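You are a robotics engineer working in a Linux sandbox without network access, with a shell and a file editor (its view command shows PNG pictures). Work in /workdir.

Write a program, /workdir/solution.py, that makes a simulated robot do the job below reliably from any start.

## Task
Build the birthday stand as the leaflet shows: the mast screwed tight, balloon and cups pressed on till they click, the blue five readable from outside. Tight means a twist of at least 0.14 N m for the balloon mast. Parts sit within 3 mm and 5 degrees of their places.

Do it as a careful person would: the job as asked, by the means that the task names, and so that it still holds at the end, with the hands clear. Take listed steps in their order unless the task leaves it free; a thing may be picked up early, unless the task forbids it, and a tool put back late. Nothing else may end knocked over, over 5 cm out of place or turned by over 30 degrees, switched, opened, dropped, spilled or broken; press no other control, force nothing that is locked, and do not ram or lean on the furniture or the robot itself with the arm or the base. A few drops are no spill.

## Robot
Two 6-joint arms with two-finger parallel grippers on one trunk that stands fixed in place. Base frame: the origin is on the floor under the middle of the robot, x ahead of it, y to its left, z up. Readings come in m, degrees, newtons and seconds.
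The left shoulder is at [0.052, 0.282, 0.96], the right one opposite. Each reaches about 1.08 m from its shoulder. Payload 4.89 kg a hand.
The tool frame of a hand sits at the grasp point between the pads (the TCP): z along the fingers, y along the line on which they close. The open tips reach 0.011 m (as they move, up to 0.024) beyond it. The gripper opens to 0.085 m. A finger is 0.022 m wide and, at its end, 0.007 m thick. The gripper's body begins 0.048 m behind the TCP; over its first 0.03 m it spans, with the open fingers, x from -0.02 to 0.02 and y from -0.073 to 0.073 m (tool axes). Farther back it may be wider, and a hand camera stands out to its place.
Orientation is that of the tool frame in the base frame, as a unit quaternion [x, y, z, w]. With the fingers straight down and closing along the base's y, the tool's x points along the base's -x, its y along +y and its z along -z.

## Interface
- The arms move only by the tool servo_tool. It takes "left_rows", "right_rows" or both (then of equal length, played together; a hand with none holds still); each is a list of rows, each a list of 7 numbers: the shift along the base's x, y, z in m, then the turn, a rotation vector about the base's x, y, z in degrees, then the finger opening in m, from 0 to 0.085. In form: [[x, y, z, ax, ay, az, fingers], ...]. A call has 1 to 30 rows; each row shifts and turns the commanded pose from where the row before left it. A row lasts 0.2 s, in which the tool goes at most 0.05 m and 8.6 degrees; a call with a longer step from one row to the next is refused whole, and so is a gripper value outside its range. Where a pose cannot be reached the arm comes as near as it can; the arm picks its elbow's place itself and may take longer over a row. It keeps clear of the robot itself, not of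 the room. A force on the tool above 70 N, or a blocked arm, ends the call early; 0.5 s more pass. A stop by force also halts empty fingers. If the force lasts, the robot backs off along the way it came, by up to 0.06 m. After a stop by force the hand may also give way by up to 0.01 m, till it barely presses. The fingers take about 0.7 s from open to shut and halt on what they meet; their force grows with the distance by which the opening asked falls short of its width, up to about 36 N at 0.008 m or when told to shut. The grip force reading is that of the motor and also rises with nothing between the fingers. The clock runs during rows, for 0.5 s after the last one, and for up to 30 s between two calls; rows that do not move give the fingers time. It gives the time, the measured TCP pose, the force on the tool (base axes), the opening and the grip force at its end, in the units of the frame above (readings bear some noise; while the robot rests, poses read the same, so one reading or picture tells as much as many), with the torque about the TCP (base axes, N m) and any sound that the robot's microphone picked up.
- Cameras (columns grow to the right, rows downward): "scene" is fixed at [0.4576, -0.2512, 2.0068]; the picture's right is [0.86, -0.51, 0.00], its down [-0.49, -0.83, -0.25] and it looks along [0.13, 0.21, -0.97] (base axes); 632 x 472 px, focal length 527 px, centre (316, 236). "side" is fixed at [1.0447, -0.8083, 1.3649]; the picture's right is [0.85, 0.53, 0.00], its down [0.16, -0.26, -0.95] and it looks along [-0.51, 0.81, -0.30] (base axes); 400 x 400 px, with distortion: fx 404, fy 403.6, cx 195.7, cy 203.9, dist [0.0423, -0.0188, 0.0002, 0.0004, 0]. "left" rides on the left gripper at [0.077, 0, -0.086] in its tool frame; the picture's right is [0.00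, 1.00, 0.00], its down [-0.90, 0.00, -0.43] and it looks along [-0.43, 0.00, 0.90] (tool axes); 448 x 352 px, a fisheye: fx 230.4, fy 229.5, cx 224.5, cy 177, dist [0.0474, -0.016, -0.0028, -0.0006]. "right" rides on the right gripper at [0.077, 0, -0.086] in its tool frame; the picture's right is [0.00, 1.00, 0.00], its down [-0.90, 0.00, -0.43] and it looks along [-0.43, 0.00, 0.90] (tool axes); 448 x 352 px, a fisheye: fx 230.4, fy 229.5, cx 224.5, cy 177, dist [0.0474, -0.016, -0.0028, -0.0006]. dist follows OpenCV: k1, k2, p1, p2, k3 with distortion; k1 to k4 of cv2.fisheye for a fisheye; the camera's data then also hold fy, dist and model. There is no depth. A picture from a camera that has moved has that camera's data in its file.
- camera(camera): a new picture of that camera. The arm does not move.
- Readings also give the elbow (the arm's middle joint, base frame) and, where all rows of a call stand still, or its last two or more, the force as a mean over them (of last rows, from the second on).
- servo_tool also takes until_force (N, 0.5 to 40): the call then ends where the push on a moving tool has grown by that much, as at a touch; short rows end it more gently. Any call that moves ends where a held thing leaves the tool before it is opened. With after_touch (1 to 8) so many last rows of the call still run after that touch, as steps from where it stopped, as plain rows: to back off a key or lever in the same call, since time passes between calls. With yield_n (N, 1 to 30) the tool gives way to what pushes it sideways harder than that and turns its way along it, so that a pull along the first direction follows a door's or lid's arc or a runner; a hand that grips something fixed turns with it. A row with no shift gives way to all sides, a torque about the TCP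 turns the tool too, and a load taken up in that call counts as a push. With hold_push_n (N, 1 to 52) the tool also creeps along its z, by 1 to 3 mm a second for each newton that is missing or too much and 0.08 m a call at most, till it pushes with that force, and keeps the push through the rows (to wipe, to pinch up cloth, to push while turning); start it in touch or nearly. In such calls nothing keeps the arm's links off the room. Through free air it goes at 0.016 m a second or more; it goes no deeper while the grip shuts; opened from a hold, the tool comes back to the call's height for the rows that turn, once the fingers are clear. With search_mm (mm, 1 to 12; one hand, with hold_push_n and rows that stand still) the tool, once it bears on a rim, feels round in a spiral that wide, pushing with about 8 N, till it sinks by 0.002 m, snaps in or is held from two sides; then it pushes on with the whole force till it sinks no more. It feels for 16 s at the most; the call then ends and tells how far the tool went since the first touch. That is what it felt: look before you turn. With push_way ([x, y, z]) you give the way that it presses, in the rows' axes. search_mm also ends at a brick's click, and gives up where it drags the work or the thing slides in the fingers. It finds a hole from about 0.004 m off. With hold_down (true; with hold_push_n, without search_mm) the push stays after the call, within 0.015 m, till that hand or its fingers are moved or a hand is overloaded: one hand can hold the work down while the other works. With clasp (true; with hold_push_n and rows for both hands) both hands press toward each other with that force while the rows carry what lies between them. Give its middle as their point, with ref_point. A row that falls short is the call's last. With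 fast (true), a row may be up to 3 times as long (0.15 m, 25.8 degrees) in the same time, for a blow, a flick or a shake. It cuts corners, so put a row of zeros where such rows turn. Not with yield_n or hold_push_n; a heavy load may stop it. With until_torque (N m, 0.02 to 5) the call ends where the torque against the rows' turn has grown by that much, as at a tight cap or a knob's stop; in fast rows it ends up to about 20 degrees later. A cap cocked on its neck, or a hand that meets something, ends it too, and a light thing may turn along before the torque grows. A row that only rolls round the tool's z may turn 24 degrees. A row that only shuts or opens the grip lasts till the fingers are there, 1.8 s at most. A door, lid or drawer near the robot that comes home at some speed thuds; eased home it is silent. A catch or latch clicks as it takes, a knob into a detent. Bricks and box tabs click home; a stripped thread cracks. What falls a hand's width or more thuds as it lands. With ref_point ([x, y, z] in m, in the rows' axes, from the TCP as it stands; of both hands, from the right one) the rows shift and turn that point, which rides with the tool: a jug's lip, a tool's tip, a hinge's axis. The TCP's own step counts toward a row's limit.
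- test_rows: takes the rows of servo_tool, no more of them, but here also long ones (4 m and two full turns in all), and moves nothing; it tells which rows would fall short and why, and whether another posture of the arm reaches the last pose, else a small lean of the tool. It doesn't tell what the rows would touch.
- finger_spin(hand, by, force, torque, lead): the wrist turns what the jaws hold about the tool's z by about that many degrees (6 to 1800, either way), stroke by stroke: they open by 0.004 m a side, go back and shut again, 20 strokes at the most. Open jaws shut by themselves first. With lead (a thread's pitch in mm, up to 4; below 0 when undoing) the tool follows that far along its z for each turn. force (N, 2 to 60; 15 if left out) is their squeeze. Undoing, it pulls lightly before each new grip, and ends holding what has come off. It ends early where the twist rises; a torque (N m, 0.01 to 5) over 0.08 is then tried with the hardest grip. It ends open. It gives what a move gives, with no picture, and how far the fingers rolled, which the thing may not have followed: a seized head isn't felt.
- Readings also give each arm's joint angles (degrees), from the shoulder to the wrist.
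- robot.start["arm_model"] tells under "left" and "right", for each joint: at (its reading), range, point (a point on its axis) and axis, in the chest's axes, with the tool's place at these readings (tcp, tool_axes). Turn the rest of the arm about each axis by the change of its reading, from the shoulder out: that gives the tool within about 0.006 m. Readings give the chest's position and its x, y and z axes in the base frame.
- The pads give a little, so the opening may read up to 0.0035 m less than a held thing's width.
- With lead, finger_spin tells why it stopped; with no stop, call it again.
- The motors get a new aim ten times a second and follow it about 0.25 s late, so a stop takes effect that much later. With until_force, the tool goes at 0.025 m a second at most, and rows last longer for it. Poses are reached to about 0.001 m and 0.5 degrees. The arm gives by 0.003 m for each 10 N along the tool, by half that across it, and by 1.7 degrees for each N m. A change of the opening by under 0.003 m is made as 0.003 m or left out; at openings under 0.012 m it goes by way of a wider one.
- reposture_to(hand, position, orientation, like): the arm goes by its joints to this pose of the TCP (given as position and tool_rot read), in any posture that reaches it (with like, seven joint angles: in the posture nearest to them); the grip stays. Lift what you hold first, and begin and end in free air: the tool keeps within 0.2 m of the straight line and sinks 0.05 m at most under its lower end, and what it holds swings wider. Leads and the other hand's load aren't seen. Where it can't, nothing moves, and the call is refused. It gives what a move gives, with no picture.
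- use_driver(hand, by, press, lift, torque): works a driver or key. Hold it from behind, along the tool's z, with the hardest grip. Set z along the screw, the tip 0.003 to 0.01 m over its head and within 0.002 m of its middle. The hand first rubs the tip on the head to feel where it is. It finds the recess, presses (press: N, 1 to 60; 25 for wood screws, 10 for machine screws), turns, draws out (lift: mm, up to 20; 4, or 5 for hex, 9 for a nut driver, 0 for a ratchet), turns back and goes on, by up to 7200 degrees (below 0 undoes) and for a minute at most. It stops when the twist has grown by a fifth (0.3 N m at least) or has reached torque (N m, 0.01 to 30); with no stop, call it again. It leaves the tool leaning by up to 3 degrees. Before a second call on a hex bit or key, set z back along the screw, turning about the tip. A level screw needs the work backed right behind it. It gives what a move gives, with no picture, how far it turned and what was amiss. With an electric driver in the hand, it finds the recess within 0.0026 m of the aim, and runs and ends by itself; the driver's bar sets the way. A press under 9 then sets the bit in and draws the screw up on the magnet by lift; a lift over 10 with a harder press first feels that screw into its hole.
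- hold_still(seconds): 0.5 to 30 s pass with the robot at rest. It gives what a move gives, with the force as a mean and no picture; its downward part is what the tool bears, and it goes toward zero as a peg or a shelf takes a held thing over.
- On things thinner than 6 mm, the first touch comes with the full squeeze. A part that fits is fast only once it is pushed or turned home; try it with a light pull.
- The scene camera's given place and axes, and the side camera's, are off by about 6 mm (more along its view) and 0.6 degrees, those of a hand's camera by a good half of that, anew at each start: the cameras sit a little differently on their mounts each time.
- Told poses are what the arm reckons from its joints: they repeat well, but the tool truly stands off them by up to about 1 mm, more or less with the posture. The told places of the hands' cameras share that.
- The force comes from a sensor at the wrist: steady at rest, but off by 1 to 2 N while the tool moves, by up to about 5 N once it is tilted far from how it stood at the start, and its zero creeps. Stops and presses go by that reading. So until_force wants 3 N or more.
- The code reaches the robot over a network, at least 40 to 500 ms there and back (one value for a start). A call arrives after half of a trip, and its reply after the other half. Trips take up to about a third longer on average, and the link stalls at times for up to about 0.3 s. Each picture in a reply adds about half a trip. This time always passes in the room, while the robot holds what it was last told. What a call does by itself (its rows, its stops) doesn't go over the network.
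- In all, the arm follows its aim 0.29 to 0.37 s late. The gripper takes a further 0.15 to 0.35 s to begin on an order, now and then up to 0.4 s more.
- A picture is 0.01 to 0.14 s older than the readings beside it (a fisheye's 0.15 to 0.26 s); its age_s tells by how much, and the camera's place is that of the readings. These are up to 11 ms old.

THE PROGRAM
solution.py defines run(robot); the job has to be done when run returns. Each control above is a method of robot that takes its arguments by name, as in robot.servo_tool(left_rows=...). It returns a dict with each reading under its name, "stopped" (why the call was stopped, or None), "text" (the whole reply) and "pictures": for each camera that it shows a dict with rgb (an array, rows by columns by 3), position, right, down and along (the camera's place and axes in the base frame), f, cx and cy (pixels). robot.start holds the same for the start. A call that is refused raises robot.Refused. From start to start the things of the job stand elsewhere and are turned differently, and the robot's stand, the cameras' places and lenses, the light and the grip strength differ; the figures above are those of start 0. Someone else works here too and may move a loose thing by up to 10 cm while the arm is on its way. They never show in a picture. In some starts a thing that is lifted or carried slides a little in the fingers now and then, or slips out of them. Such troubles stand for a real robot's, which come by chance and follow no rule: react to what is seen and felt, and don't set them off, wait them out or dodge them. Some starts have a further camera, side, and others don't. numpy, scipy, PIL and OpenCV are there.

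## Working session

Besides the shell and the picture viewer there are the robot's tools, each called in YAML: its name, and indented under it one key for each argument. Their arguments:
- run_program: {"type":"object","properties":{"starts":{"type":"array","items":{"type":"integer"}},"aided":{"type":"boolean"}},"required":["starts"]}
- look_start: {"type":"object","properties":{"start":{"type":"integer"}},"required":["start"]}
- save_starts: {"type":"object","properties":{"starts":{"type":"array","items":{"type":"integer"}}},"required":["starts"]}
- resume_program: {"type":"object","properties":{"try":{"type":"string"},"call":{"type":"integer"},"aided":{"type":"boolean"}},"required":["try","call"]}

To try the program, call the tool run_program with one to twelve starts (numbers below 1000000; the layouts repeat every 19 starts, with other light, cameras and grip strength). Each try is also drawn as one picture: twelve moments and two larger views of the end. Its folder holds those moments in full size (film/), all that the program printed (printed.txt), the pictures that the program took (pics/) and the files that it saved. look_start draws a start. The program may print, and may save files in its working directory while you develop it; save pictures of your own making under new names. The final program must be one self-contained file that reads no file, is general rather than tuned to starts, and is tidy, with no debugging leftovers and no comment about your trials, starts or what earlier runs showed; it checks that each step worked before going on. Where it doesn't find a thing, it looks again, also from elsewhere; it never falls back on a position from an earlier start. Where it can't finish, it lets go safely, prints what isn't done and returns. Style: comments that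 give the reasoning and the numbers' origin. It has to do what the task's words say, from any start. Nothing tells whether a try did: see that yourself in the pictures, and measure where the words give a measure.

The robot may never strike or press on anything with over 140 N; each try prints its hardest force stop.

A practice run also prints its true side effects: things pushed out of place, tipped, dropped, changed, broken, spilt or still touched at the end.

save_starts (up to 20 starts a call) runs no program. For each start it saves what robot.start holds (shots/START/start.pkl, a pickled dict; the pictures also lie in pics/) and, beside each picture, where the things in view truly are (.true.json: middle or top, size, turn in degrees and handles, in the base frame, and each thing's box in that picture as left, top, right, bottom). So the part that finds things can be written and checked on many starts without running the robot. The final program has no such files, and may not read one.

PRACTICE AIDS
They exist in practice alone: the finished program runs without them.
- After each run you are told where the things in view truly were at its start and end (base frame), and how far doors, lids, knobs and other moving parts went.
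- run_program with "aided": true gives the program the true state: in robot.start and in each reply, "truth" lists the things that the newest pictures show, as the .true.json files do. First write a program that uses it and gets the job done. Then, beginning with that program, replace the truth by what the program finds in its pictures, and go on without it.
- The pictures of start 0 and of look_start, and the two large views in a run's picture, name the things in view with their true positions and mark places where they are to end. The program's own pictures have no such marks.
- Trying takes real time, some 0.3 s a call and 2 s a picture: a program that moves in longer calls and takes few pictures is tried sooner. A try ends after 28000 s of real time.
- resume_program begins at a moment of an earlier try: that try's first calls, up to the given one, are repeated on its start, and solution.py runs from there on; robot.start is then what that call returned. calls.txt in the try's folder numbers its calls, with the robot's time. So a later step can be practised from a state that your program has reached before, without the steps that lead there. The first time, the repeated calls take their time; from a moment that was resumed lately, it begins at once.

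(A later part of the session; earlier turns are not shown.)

View /workdir/v/a.png

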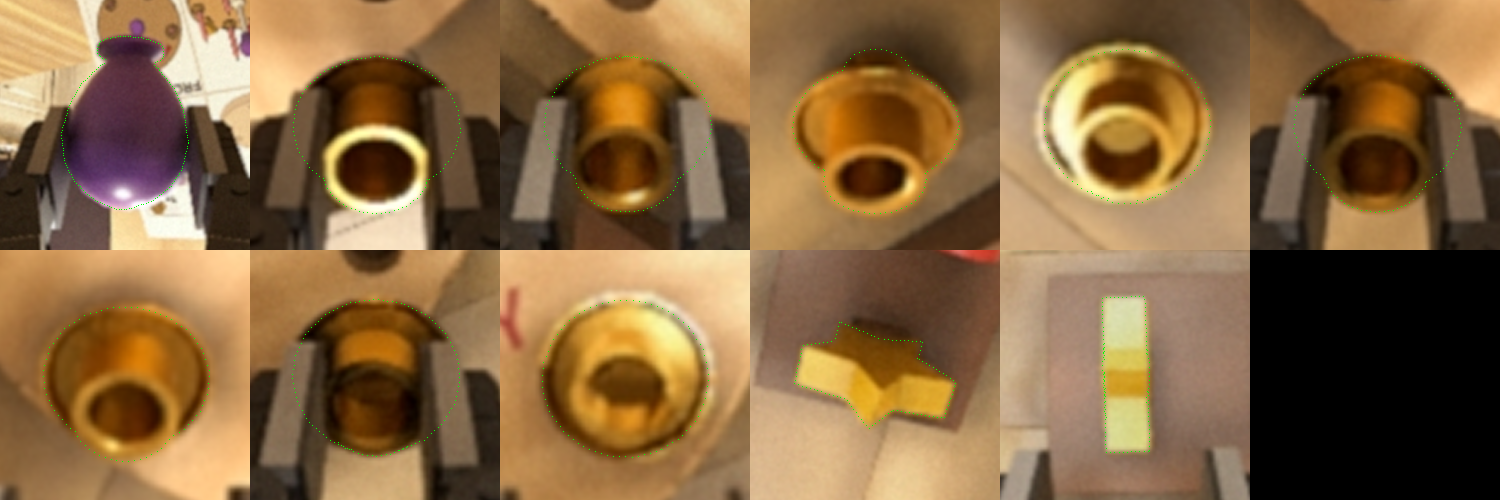

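```bash
cd /workdir && ls && wc -l src/*.py && cat build.sh && cat src/a_geometry.py src/b_robot_model.py
```

```text
build.sh
data.py
dv.py
ed.py
exp
fake.py
last.sh
lib.py
mont.py
pics
replay.py
runs
shots
solution.py
src
start0
v
  172 src/a_geometry.py
   90 src/b_robot_model.py
  185 src/c_kit.py
  136 src/d_view.py
  250 src/e_find.py
  162 src/f_table.py
  179 src/g_arms.py
  228 src/h_plan.py
  183 src/i_eyes.py
  254 src/j_build.py
 1839 total
#!/bin/bash
# usage: build.sh [extra files...]  -> solution.py
cd /workdir && cat src/[a-z]_*.py "$@" > solution.py
"""Builds the birthday stand: mast, balloon, five cups, star, heart and five, five candles.

Every step is the same loop: survey the table from above, look at the part from close by, grip it
(by way of the other hand if no one grip serves for both taking and placing), measure how it sits
in the fingers and where its seat is, feel it home, and check the result.

Lengths are metres and angles degrees. A pose is a 4 x 4 matrix; most helpers take stacks of them.
"""
import collections
import copy
import functools
import heapq
import itertools
from dataclasses import dataclass, field

import cv2
import numpy as np
from scipy import ndimage
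from scipy.optimize import least_squares
from scipy.spatial import ConvexHull
from scipy.spatial.transform import Rotation

MM = 0.001
UP = np.array([0.0, 0.0, 1.0])


class Setback(Exception):
    """An attempt went wrong in a way that looking again and retrying may cure."""


# ---------------------------------------------------------------------------------------------
# Poses and solids
# ---------------------------------------------------------------------------------------------

def length(v):
    return np.linalg.norm(v, axis=-1)


def unit(v):
    return v / np.maximum(length(v), 1e-12)[..., None]


def dot(a, b):
    return (a * b).sum(-1)


def pose(position=(0, 0, 0), axes=np.eye(3)):
    position, axes = np.asarray(position, float), np.asarray(axes, float)
    result = np.zeros(np.broadcast_shapes(position.shape[:-1], axes.shape[:-2]) + (4, 4))
    result[..., :3, :3], result[..., :3, 3], result[..., 3, 3] = axes, position, 1
    return result


def turn(axis, degrees):
    """Rotation about 'x', 'y' or 'z'."""
    vector = np.radians(degrees)[..., None] * np.eye(3)['xyz'.index(axis)]
    axes = Rotation.from_rotvec(vector.reshape(-1, 3)).as_matrix()
    return pose(axes=axes.reshape(vector.shape + (3,)))


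def nudge(step):
    """The pose for a shift (step[:3]) and a rotation vector in radians (step[3:])."""
    return pose(step[:3], Rotation.from_rotvec(step[3:]).as_matrix())


def inverse(p):
    axes = np.swapaxes(p[..., :3, :3], -1, -2)
    return pose(-(axes @ p[..., :3, 3:])[..., 0], axes)


def carry(p, points):
    """Points given in the frame of a pose, in the frame that the pose is given in."""
    points = np.asarray(points, float)
    if points.ndim == 1:
        return p[..., :3, :3] @ points + p[..., :3, 3]
    return points @ np.swapaxes(p[..., :3, :3], -1, -2) + p[..., None, :3, 3]


def origin(p):
    return p[..., :3, 3]


def z_axis(p):
    return p[..., :3, 2]


def angle(a, b):
    return np.degrees(np.arccos(np.clip(dot(unit(a), unit(b)), -1, 1)))


def swing(a, b):
    """The angle of the turn that takes one pose's axes to the other's."""
    return np.degrees(np.arccos(np.clip(((a[..., :3, :3] * b[..., :3, :3]).sum((-1, -2)) - 1) / 2, -1, 1)))


def heading(v):
    return np.degrees(np.arctan2(v[..., 1], v[..., 0]))


def along(start, direction):
    """A pose at start whose z axis has the given direction."""
    return pose(start) @ turn('z', heading(direction)) @ turn('y', angle(direction, UP))


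def circle(radius, count, z=0.0):
    a = np.linspace(0, 2 * np.pi, count, endpoint=False)
    return np.c_[radius * np.cos(a), radius * np.sin(a), np.full(count, z)]


@dataclass
class Block:
    """A box, or a cylinder along z, in the frame `place`, grown on all sides by `pad`."""
    place: np.ndarray
    half: np.ndarray
    round: bool = False
    pad: float = 0.0

    def at(self, p, pad=0.0):
        return Block(p @ self.place, self.half, self.round, self.pad + pad)

    def distance(self, points):
        local = np.abs((points - origin(self.place)) @ self.place[:3, :3])
        if self.round:
            local[..., 0], local[..., 1] = np.hypot(local[..., 0], local[..., 1]), 0
        excess = local - self.half
        return length(np.maximum(excess, 0)) + np.minimum(excess.max(-1), 0) - self.pad

    def corners(self):
        half = self.half + self.pad
        if self.round:
            return carry(self.place, np.r_[circle(half[0], 16, -half[2]), circle(half[0], 16, half[2])])
        return carry(self.place, np.array(list(itertools.product((-1, 1), repeat=3))) * half)

    def skin(self, spacing):
        """Points all over the surface, for testing this block against others."""
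        ticks = [np.linspace(-1, 1, int(np.ceil(2 * h / spacing)) + 1) for h in self.half]
        grid = np.array(list(itertools.product(*ticks)))
        grid = grid[np.abs(grid).max(1) > 0.999]
        if self.round:
            grid[:, :2] = unit(grid[:, :2]) * np.abs(grid[:, :2]).max(1, keepdims=True)
        return carry(self.place, grid * self.half)


def box(low, high, scale=MM):
    low, high = np.array(low) * scale, np.array(high) * scale
    return Block(pose((low + high) / 2), np.abs(high - low) / 2)


def drum(radius, bottom, top):
    """Cylinder on the z axis, from sizes in mm."""
    return Block(pose((0, 0, (bottom + top) / 2 * MM)), np.array([radius, radius, (top - bottom) / 2]) * MM, True)


def rod(a, b, radius):
    return Block(along((a + b) / 2, b - a), np.array([0, 0, length(b - a) / 2]), pad=radius)


def gaps(points, pads, blocks, enough=0.03):
    """For each row of padded points, the least distance to the blocks, counted up to `enough`."""
    flat, pads = points.reshape(-1, 3), np.broadcast_to(pads, points.shape[:-1]).ravel()
    least = np.full(len(flat), enough)
    x, y, z = flat.T.copy()
    for block in blocks:
        reach = np.abs(block.place[:3, :3]) @ block.half + block.pad + enough
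        mid = origin(block.place)
        near = np.flatnonzero(np.abs(z - mid[2]) < reach[2] + pads)
        near = near[(np.abs(x[near] - mid[0]) < reach[0] + pads[near])
                    & (np.abs(y[near] - mid[1]) < reach[1] + pads[near])]
        if len(near):
            least[near] = np.minimum(least[near], block.distance(flat[near]) - pads[near])
    return least.reshape(points.shape[:-1]).min(-1)


# ---------------------------------------------------------------------------------------------
# The robot's shape and joints
# ---------------------------------------------------------------------------------------------

HANDS = ('left', 'right')
OTHER = {'left': 'right', 'right': 'left'}
MIRROR = {'left': -1.0, 'right': 1.0}
DOWN = turn('y', 180)                       # fingers down, closing along the base's y

# Link lengths, as read from the joint axes in robot.start['arm_model'].
ARM_BASE = {'left': np.array([0.06, 0.42, 0.96]), 'right': np.array([0.06, -0.42, 0.96])}
UPPER_ARM, FOREARM, SIDE_STEP, WRIST_LINK, HAND_LINK = 0.425, 0.392, 0.134, 0.1, 0.242
# Joint limits for planning: inside the real ones, off the stretched elbow and the straight wrist,
# and with the elbow kept in front of the wall behind the robot.
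JOINT_LOW = np.array([-35, -22, 10, -58, 20, -170])
JOINT_HIGH = np.array([95, 75, 150, 200, 160, 170])

# Hand camera in the tool frame (x right, y down, z along the view), from the robot's description.
HAND_CAMERA = pose((0.077, 0, -0.086)) @ turn('y', -25.5) @ turn('z', 90)


def joints_for(hand, tool):
    """Elbow-up joint angles for tool poses, and by how many degrees they keep inside the limits."""
    side, z, x = MIRROR[hand], z_axis(tool), tool[..., :3, 0]
    wrist = origin(tool) - HAND_LINK * z - ARM_BASE[hand]
    spread = np.hypot(wrist[..., 0], wrist[..., 1])
    swing = np.arctan2(wrist[..., 1], wrist[..., 0]) - side * np.arcsin(np.minimum(SIDE_STEP / spread, 1))
    outward = np.stack([np.cos(swing), np.sin(swing), 0 * swing], -1)
    across = np.cross(UP, outward)
    link = unit(np.cross(z, across))
    forearm_end = wrist - WRIST_LINK * link
    far, high = dot(forearm_end, outward), forearm_end[..., 2]
    elbow = np.arccos(np.clip((far ** 2 + high ** 2 - UPPER_ARM ** 2 - FOREARM ** 2)
                              / (2 * UPPER_ARM * FOREARM), -1, 1))
    shoulder = np.arctan2(far, high) - np.arctan2(FOREARM * np.sin(elbow), UPPER_ARM + FOREARM * np.cos(elbow))
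    bend = shoulder + elbow - np.arctan2(-link[..., 2], dot(link, outward))
    lean = np.arccos(np.clip(side * dot(z, across), -1, 1))
    roll = np.arctan2(-side * dot(np.cross(link, x), z), -dot(link, x))
    q = np.degrees(np.stack([side * swing, shoulder, elbow, bend, lean, roll], -1))
    return q, np.minimum(q - JOINT_LOW, JOINT_HIGH - q).min(-1)


def arm_at(hand, q):
    """The tool pose at joint angles q, and the arm as rods (start, end, radius)."""
    side, q = MIRROR[hand], np.radians(q)
    swing, shoulder, elbow, bend, lean, roll = np.moveaxis(q, -1, 0)[..., None]
    outward = np.cos(swing) * np.array([1, 0, 0]) + side * np.sin(swing) * np.array([0, 1, 0])
    inward = side * np.cross(UP, outward)
    knee = ARM_BASE[hand] + UPPER_ARM * (np.sin(shoulder) * outward + np.cos(shoulder) * UP)
    end = knee + FOREARM * (np.sin(shoulder + elbow) * outward + np.cos(shoulder + elbow) * UP)
    dip = shoulder + elbow - bend
    link = np.cos(dip) * outward - np.sin(dip) * UP
    z = -np.sin(lean) * (np.sin(dip) * outward + np.cos(dip) * UP) + np.cos(lean) * inward
    x = -np.cos(roll) * link - side * np.sin(roll) * np.cross(z, link)
    bent = end + SIDE_STEP * inward
    wrist = bent + WRIST_LINK * link
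    rods = [((ARM_BASE[hand] + knee) / 2 + SIDE_STEP * inward, knee + SIDE_STEP * inward, 0.065),
            (knee + 0.15 * inward, knee, 0.068), (knee, end, 0.052), (end - 0.02 * inward, bent, 0.05),
            (bent - 0.025 * link, wrist, 0.05), (wrist - 0.025 * z, wrist + 0.1 * z, 0.05)]
    return pose(wrist + HAND_LINK * z, np.stack([x, np.cross(z, x), z], -1)), rods


def fingertip(opening):
    """How far the tips reach beyond the TCP: they swing on 57 mm links, from 11 mm (open) to 25 mm."""
    sine = (opening / 2 - 5 * MM) / (57.2 * MM)
    return 11 * MM + 57.2 * MM * (np.sqrt(1 - sine ** 2) - 0.755)


def gripper_blocks(opening):
    """The gripper in the tool frame, measured in pictures: the two pads first, then the rest."""
    inner, tip = opening / 2 / MM, fingertip(opening) / MM
    finger = [((-11, inner, tip - 37.5), (11, inner + 7.5, tip)),
              ((-9, inner + 7, tip - 37.5), (9, inner + 14, tip - 19)),
              ((-18, inner + 3, tip - 52), (18, inner + 33, tip - 36)),
              ((-19, 8, -72), (19, min(inner + 46, 75), tip - 52))]
    blocks = [box(np.multiply(low, (1, s, 1)), np.multiply(high, (1, s, 1))) for low, high in finger for s in (1, -1)]
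    return blocks + [box((-20, -68, -95), (20, 68, -65)), box((-31, -38, -100), (31, 38, -48)), drum(40, -145, -100),
                     box((-57, -18, -121), (-31, 18, -82)), box((31, -22, -125), (100, 22, -80))]


@functools.cache
def gripper_points(opening):
    """Points on the gripper with the room that each is given: none at the pads, 3 mm elsewhere."""
    blocks = gripper_blocks(opening)
    fine = np.concatenate([b.skin(8 * MM) for b in blocks[:2]])
    coarse = np.concatenate([b.skin(19 * MM) for b in blocks[2:]])
    coarse = coarse[gaps(coarse[:, None], 0, blocks) > -MM]
    return np.r_[fine, coarse], np.r_[np.zeros(len(fine)), np.full(len(coarse), 3 * MM)]
```

```bash
cd /workdir && cat src/c_kit.py src/d_view.py
```

```text
# ---------------------------------------------------------------------------------------------
# The kit. Sizes are in mm, measured in close pictures; each part's frame has its origin at the
# foot and z up the part as it stands when mounted.
# ---------------------------------------------------------------------------------------------

PAD_HALF = 11                               # half the width of a finger pad, mm


@dataclass(eq=False)
class Grip:
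    tool: np.ndarray                        # the TCP in the part's frame
    width: float
    cost: float                             # 0 for the surest hold


def grips_at(width, pitch, past, height, cost, sides):
    """Grips with the fingertips `past` the part's axis at `height`, the tool pitched from coaxial.

    The camera may be on either side of the tool, and the tool may come from each of `sides`.
    """
    tips = pose((past * MM, 0, height * MM)) @ turn('y', -pitch) @ DOWN
    tool = tips @ pose((0, 0, -fingertip(width * MM)))
    return [Grip(turn('z', side) @ tool @ turn('z', flip), width * MM, cost) for side in sides for flip in (0, 180)]


def corner_grips(width, stop, pitches, bites=(PAD_HALF,), cost=0.0, sides=(0,)):
    """Grips whose pads go no further along the part than `stop` and pass its axis by `bite`."""
    grips = []
    for pitch, bite in itertools.product(pitches, bites):
        sine, cosine = np.sin(np.radians(pitch)), np.cos(np.radians(pitch))
        grips += grips_at(width, pitch, bite - PAD_HALF * abs(cosine), stop + np.copysign(PAD_HALF * sine, cosine),
                          cost + (PAD_HALF - bite) / 8, sides)
    return grips


def centre_grips(width, height, pitches, depths, cost=0.0):
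    """Grips on a bulge at `height`, with the fingertips `depth` beyond its middle."""
    grips = []
    for pitch, depth in itertools.product(pitches, depths):
        sine, cosine = np.sin(np.radians(pitch)), np.cos(np.radians(pitch))
        grips += grips_at(width, pitch, depth * sine, height - depth * cosine, cost + (max(depths) - depth) / 8, (0,))
    return grips


def turned(*profiles):
    """Convex pieces of a lathed part, each from a list of (height, radius)."""
    return [np.concatenate([circle(r, 20, z) for z, r in profile]) * MM for profile in profiles]


def sawn(*outlines):
    """Convex pieces of a figure cut from 12 mm board, each from a list of (x, height)."""
    return [np.array([(x, y, z) for x, z in outline for y in (-6, 6)]) * MM for outline in outlines]


def arc(x, z, radius, degrees):
    return [(x + radius * np.cos(a), z + radius * np.sin(a)) for a in np.radians(degrees)]


@dataclass(eq=False)
class Kind:
    name: str
    pieces: list                            # the coloured body as convex pieces, for pictures
    blocks: list                            # the whole part as a few solids, for clearance
    twins: np.ndarray                       # turns about z that leave the part the same
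    rests: list                             # the ways it can stand or lie, the usual one first
    grips: list = ()
    seat: float = 0.0                       # height of its foot over the stand's top when home
    entry: float = 0.0                      # height of its foot when it first meets its seat
    lean: float = 0.0                       # most that the tool may lean from upright while placing

    def __post_init__(self):
        self.body = np.concatenate(self.pieces)
        self.skin = np.concatenate([block.skin(7 * MM) for block in self.blocks]) if self.grips else self.body
        self.middle = (self.body.min(0) + self.body.max(0)) / 2
        self.radius = length(self.body - self.middle).max()
        self.round = len(self.twins) > 2

    def lowest(self, p):
        return carry(p, self.skin)[:, 2].min()


ANY_WAY = turn('z', np.arange(0, 360, 15))
STANDING = np.eye(4)


def figure(name, outlines, half_width, top, twins):
    """A flat figure on a 15 x 12 mm peg. Lying flat, it can only be taken by the peg's sides."""
    return Kind(name, sawn(*outlines), [box((-7.5, -6, 0), (7.5, 6, 20)), box((-half_width, -6, 17), (half_width, 6, top))],
                turn('z', twins), [STANDING, turn('x', 90), turn('x', -90)],
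                corner_grips(12, 27, (0, 10, 20, 30, 40), sides=(0, 180))
                + corner_grips(15, 14, (91, 105, 120, 135), (4.5,), 1, sides=(90, 270)), -15 * MM, 0, 42)


MAST = Kind('mast', turned([(0, 17), (14.5, 17), (28, 7.2)], [(28, 7.2), (101, 7.2)]),
            [drum(17, 0, 17), drum(12, 17, 26), drum(7, 26, 101), drum(4, 101, 112)], ANY_WAY,
            [turn('y', 97), STANDING],
            corner_grips(13.6, 74, (0,)) + corner_grips(13.6, 33, (45, 60, 75, 90), (9, 6.5, 4))
            + corner_grips(13.6, 55, (105, 120, 135), (9, 6.5, 4)), 0, 12 * MM, 1)
BALLOON = Kind('balloon', turned([(0, 11.5), (2, 11.5), (5, 7)],
                                 [(5, 7), (8, 10.5), (15, 16), (22, 19), (31.5, 20.7), (40, 19), (46, 15.5), (51, 9.5), (54, 2)]),
               [drum(11.5, 0, 10), drum(16, 10, 49), drum(20, 22, 40), drum(8, 49, 54)], ANY_WAY,
               [turn('y', 79), STANDING],
               centre_grips(41, 31.5, np.arange(0, 136, 15), (10, 7, 4)), 100 * MM, 112 * MM, 91)
# The cup's polished rims look wider in a picture than they are.
CUP = Kind('cup', turned([(0, 7.5), (13, 7.5)], [(13, 14), (16.4, 16.9)], [(16, 9.5), (30.5, 9.8)]),
           [drum(7.5, 0, 13), drum(16, 13, 16.4), drum(9.5, 16.4, 30.5)], ANY_WAY,
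           [STANDING, turn('y', 58), turn('y', 115), turn('y', 180)],
           corner_grips(19, 18, (0, 10, 20, 30)) + corner_grips(19, 22, (0,), cost=0.7)
           + corner_grips(19, 18, (45, 60, 75, 89), (11, 7), 1)
           + corner_grips(15, 11, (100, 120, 140, 160, 180), (11, 7), 1), -14 * MM, 0, 31)
CANDLE = Kind('candle', turned([(0, 6.5), (80, 6.5), (92, 2.3)]), [drum(6.5, 0, 92)], ANY_WAY,
              [STANDING, turn('y', 90)],
              corner_grips(13, 50, (0, 10, 20, 30, 45)) + corner_grips(13, 46, (30, 45), (4.5,))
              + corner_grips(13, 12, (60, 75, 90), (4.5,)) + corner_grips(13, 34, (105, 120, 135), (4.5,)),
              2 * MM, 16.5 * MM, 46)
STAR = figure('star', [[(0, 35)] + arc(0, 35, 11.5, [a - 36]) + arc(0, 35, 23, [a]) + arc(0, 35, 11.5, [a + 36])
                       for a in range(90, 450, 72)], 22, 58, [0, 180])
HEART = figure('heart', [[(0, 19)] + arc(x, 44.5, 10.7, range(0, 360, 20)) for x in (-10, 10)], 21, 55, [0, 180])
FIVE_STROKE = [(11, 64), (-7.8, 64), (-8, 47.2)] + arc(-0.8, 36.7, 12.1, range(98, -161, -32))     # 7.5 mm wide
FIVE = figure('five', [arc(*a, 3.75, range(0, 360, 45)) + arc(*b, 3.75, range(0, 360, 45))
                       for a, b in zip(FIVE_STROKE, FIVE_STROKE[1:])], 16, 68, [0])


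def rack(half_length, half_width):
    board = box((-half_length, -half_width, 0), (half_length, half_width, RACK_HEIGHT / MM))
    return Kind('rack', [board.corners()], [board], turn('z', [0, 180]), [STANDING])


RACK_HEIGHT, RACK_FLOOR = 19 * MM, 5 * MM   # a rack's top, and the bottom of its holes
RACKS = rack(140, 53), rack(75, 35)
# The leaflet is an A3 sheet leaning back at 60 degrees; its solid takes in the prop behind it.
SHEET = box((-215, -3, 0), (215, 305, 0)).at(turn('x', 60))
LEAFLET = Kind('leaflet', [box((-210, 0, 0), (210, 300, 0)).at(turn('x', 60)).corners()],
               [box((-210, 0, -150), (210, 300, 0)).at(turn('x', 60))], turn('z', [0]), [STANDING])

# The stand: a disc with a stud in the middle and ten sites on a circle, two of them blank.
# Angles count from the direction in which its lettering reads.
STAND_RADIUS, STAND_HEIGHT, SITE_RADIUS = 115 * MM, 26 * MM, 92 * MM
ROUND_SITES, BLANK_SITES = (18, 90, 162, -126, -54), (-162, -18)
FIGURE_SITES = {STAR: 54, HEART: 126, FIVE: -90}          # as the leaflet's view from above shows


@dataclass(eq=False)
class Part:
    kind: Kind
    pose: np.ndarray                        # in the base frame; on the stand or in a hand, in their frames
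    score: float = 1.0

    def blocks(self, frame=STANDING, pad=0.0):
        return [block.at(frame @ self.pose, pad) for block in self.kind.blocks]

    def pieces(self, frame=STANDING):
        return [carry(frame @ self.pose, piece) for piece in self.kind.pieces]

    @property
    def middle(self):
        return carry(self.pose, self.kind.middle)


def site_pose(site):
    """A site in the stand's frame. Its -y axis, and so a figure's front, looks outward."""
    return turn('z', site) @ pose((SITE_RADIUS, 0, 0)) @ turn('z', 90)


def hole_at(site):
    """A hole's mouth, as a flat part in the stand's frame."""
    mouth = circle(7.85 * MM, 20) if site in ROUND_SITES else box((-8, -6.25, 0), (8, 6.25, 0)).corners()
    return Part(Kind('hole', [mouth], [], turn('z', [0]), []), site_pose(site))


HOLES = [hole_at(site) for site in (*ROUND_SITES, *FIGURE_SITES.values())]


def seated(kind, site=None):
    """A part at home, in the stand's frame."""
    return Part(kind, (STANDING if site is None else site_pose(site)) @ pose((0, 0, kind.seat)))


def leaflet_steps():
    """The parts at their places, in the order in which the leaflet has them mounted."""
    return ([seated(MAST), seated(BALLOON)] + [seated(CUP, site) for site in ROUND_SITES]
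            + [seated(kind, site) for kind, site in FIGURE_SITES.items()]
            + [seated(CANDLE, site) for site in ROUND_SITES])


# ---------------------------------------------------------------------------------------------
# Pictures
# ---------------------------------------------------------------------------------------------

def sample(image, pixels):
    """The image at the pixels (column, row), interpolated."""
    flat = np.asarray(pixels, np.float32).reshape(-1, pixels.shape[-2], 2)
    values = cv2.remap(image, flat, None, cv2.INTER_LINEAR, borderMode=cv2.BORDER_REPLICATE)
    return values.reshape(pixels.shape[:-1] + image.shape[2:])


def blur(image, sigma):
    return cv2.GaussianBlur(image, (0, 0), sigma)


def ramp(value, none, full):
    """0 where the value is at `none` or short of it, 1 at `full` or beyond."""
    return np.clip((value - none) / (full - none), 0, 1)


def paint(canvas, outlines, corner=(0, 0), zoom=1):
    """Fills the convex hull of each set of pixels; the canvas starts at `corner` of the picture."""
    for pixels in outlines:
        fine = np.clip((pixels - corner + 0.5) * zoom - 0.5, -2e4, 2e4) * 16
        cv2.fillConvexPoly(canvas, cv2.convexHull(fine.round().astype(np.int32)), 1, shift=4)
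    return canvas


class View:
    """A picture with its camera, whose told pose is corrected by `trim`."""

    def __init__(self, picture, trim=np.eye(4)):
        axes = np.array([picture['right'], picture['down'], picture['along']]).T
        self.told = pose(picture['position'], Rotation.from_matrix(axes).as_matrix())
        self.pose = self.told @ trim
        self.focal = np.array([picture['f'], picture.get('fy', picture['f'])])
        self.centre = np.array([picture['cx'], picture['cy']])
        self.fisheye = picture['dist'] if picture.get('model') == 'fisheye' else None
        self.rgb = picture['rgb'].astype(np.float32)
        self.size = self.rgb.shape[:2]
        # In logarithms, shade and a camera's colour cast are both mere offsets.
        self.log = np.log(self.rgb + 8)
        smooth = blur(np.log(self.rgb + 24), 0.7)          # the offset keeps the grain of dark pixels down
        self.slopes = [cv2.Sobel(smooth, -1, *order, scale=1 / 8) for order in ((1, 0), (0, 1))]
        self.hidden = np.zeros(self.size, np.uint8)
        self.shown = {}
        if self.fisheye is not None:                        # the lens leaves the corners black
            rows, columns = np.indices(self.size)
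            self.hidden[np.hypot(columns - self.centre[0], rows - self.centre[1]) > 245] = 1

    def bend(self, off_axis):
        """Fisheye: distance from the picture's centre, in focal lengths, for an angle off the axis."""
        return off_axis * np.polyval([*self.fisheye[::-1], 1], off_axis ** 2)

    def project(self, points):
        local = (points - origin(self.pose)) @ self.pose[:3, :3]
        if self.fisheye is None:
            return local[..., :2] / np.maximum(local[..., 2:], 1e-3) * self.focal + self.centre
        off_axis = np.minimum(np.arctan2(length(local[..., :2]), local[..., 2]), 1.5)
        return unit(local[..., :2]) * self.bend(off_axis)[..., None] * self.focal + self.centre

    def rays(self, pixels):
        flat = (np.asarray(pixels, float) - self.centre) / self.focal
        if self.fisheye is None:
            off_axis = np.arctan(length(flat))
        else:
            table = np.linspace(0, 1.4, 300)
            off_axis = np.interp(length(flat), self.bend(table), table)
        local = np.concatenate([unit(flat) * np.sin(off_axis)[..., None], np.cos(off_axis)[..., None]], -1)
        return local @ self.pose[:3, :3].T

    def on_level(self, pixels, z):
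        """Where the rays meet a level plane; far away for those that never do."""
        rays, eye = self.rays(pixels), origin(self.pose)
        return eye + rays * ((z - eye[2]) / np.minimum(rays[..., 2], -1e-3))[..., None]

    def scale(self, point):
        """Pixels per metre at a point."""
        return self.focal[0] / length(point - origin(self.pose))

    def open_at(self, pixels, hidden=None):
        """Which pixels are inside the picture and not hidden."""
        inside = ((pixels > 1) & (pixels < np.array(self.size[::-1]) - 2)).all(-1)
        column, row = np.moveaxis(np.where(inside[..., None], pixels, 0).round().astype(int), -1, 0)
        return inside & ((self.hidden if hidden is None else hidden)[row, column] == 0)

    def cover(self, solids, canvas=None):
        """Paints convex solids, given by their points, as hidden."""
        ahead = [p[(p - origin(self.pose)) @ z_axis(self.pose) > 0.015] for p in solids]
        return paint(self.hidden if canvas is None else canvas, [self.project(p) for p in ahead if len(p) > 2])

    def level_map(self, middle, half, step):
        """Base-frame points of a square level grid, and the pixels that show them."""
        ticks = np.arange(-half, half + step / 2, step)
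        points = middle + np.stack(np.broadcast_arrays(ticks[None, :], ticks[:, None], 0), -1)
        return points, self.project(points)

    def read_colours(self, middle):
        """Fills `shown`: for each kind, how much each pixel looks like it, from 0 to 1.

        Colours count from the bare wood round `middle`, which takes out light and colour cast. The
        bounds lie between the clusters that the parts and the wood form in these coordinates.
        """
        pixels = self.level_map(middle, 0.3, 0.006)[1].reshape(-1, 2)
        ground = sample(self.log, pixels)[self.open_at(pixels)]
        if len(ground) < 50:
            raise Setback('the camera sees none of the table')
        warm = ground[:, 0] - ground[:, 2]
        ground = ground[(warm >= np.percentile(warm, 30)) & (ground[:, 1] >= np.percentile(ground[:, 1], 30))]
        tint = blur(self.log, 0.6) - np.median(ground, axis=0)
        red, blue, light = tint[..., 0] - tint[..., 1], tint[..., 2] - tint[..., 1], tint[..., 1]
        ruddy = red + 0.35 * blue           # a measure of hue that sheen leaves unchanged on wood
        # Sheen whitens whole patches of the table, so pale things are also told from what is round them.
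        window = int(np.clip(0.04 * self.scale(middle), 10, 60)) * 2 + 1
        local = blur(self.log, 0.6) - np.log(cv2.medianBlur(self.rgb.astype(np.uint8), window) + np.float32(8))
        yellow = ramp(np.maximum(blue, local[..., 2] - local[..., 1] - 0.1), -0.15, -0.4)
        glint = ramp(np.minimum(light, local[..., 1]), 0.12, 0.28) * ramp(red, 0.0, -0.06) * ramp(blue, 0.5, 0.4)
        # Glare on the floor is as pale as paper, but has no print on it.
        disc = cv2.getStructuringElement(cv2.MORPH_ELLIPSE, (window, window))
        paper = ramp(light + blue, 0.0, 0.2) * ramp(blue, 0.05, 0.15)
        paper = paper * cv2.dilate(ramp(blur(local[..., 2], 1.0), -0.25, -0.4), disc)
        self.shown = {
            'balloon': ramp(blue, 0.3, 0.55) * ramp(red, -0.12, 0.05),
            'five': ramp(blue - red, 0.4, 0.65) * ramp(red, -0.02, -0.14),
            'heart': ramp(red, 0.35, 0.6) * ramp(blue, -0.8, -0.5),
            'candle': ramp(ruddy, 0.2, 0.3) * ramp(red, 0.75, 0.55) * ramp(blue, -0.1, 0.0) * ramp(blue, 0.55, 0.4)
            * ramp(light, -1.4, -1.0),
            'star': yellow,
            'cup': np.maximum(yellow, glint),
            'mast': ramp(np.minimum(light + blue, local[..., 2]), 0.08, 0.3) * ramp(blue, 0.0, 0.1) * ramp(blue, 0.55, 0.4),
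            'leaflet': cv2.morphologyEx(paper, cv2.MORPH_CLOSE, disc),
            'rack': ramp(ruddy - 0.1 * light, 0.03, 0.07) * ramp(light, 0.1, 0.0) * ramp(light, -1.4, -1.0),
            'hole': ramp(local[..., 1], -0.1, -0.5),
            'mark': ramp(length(local), 0.2, 0.7)}
```

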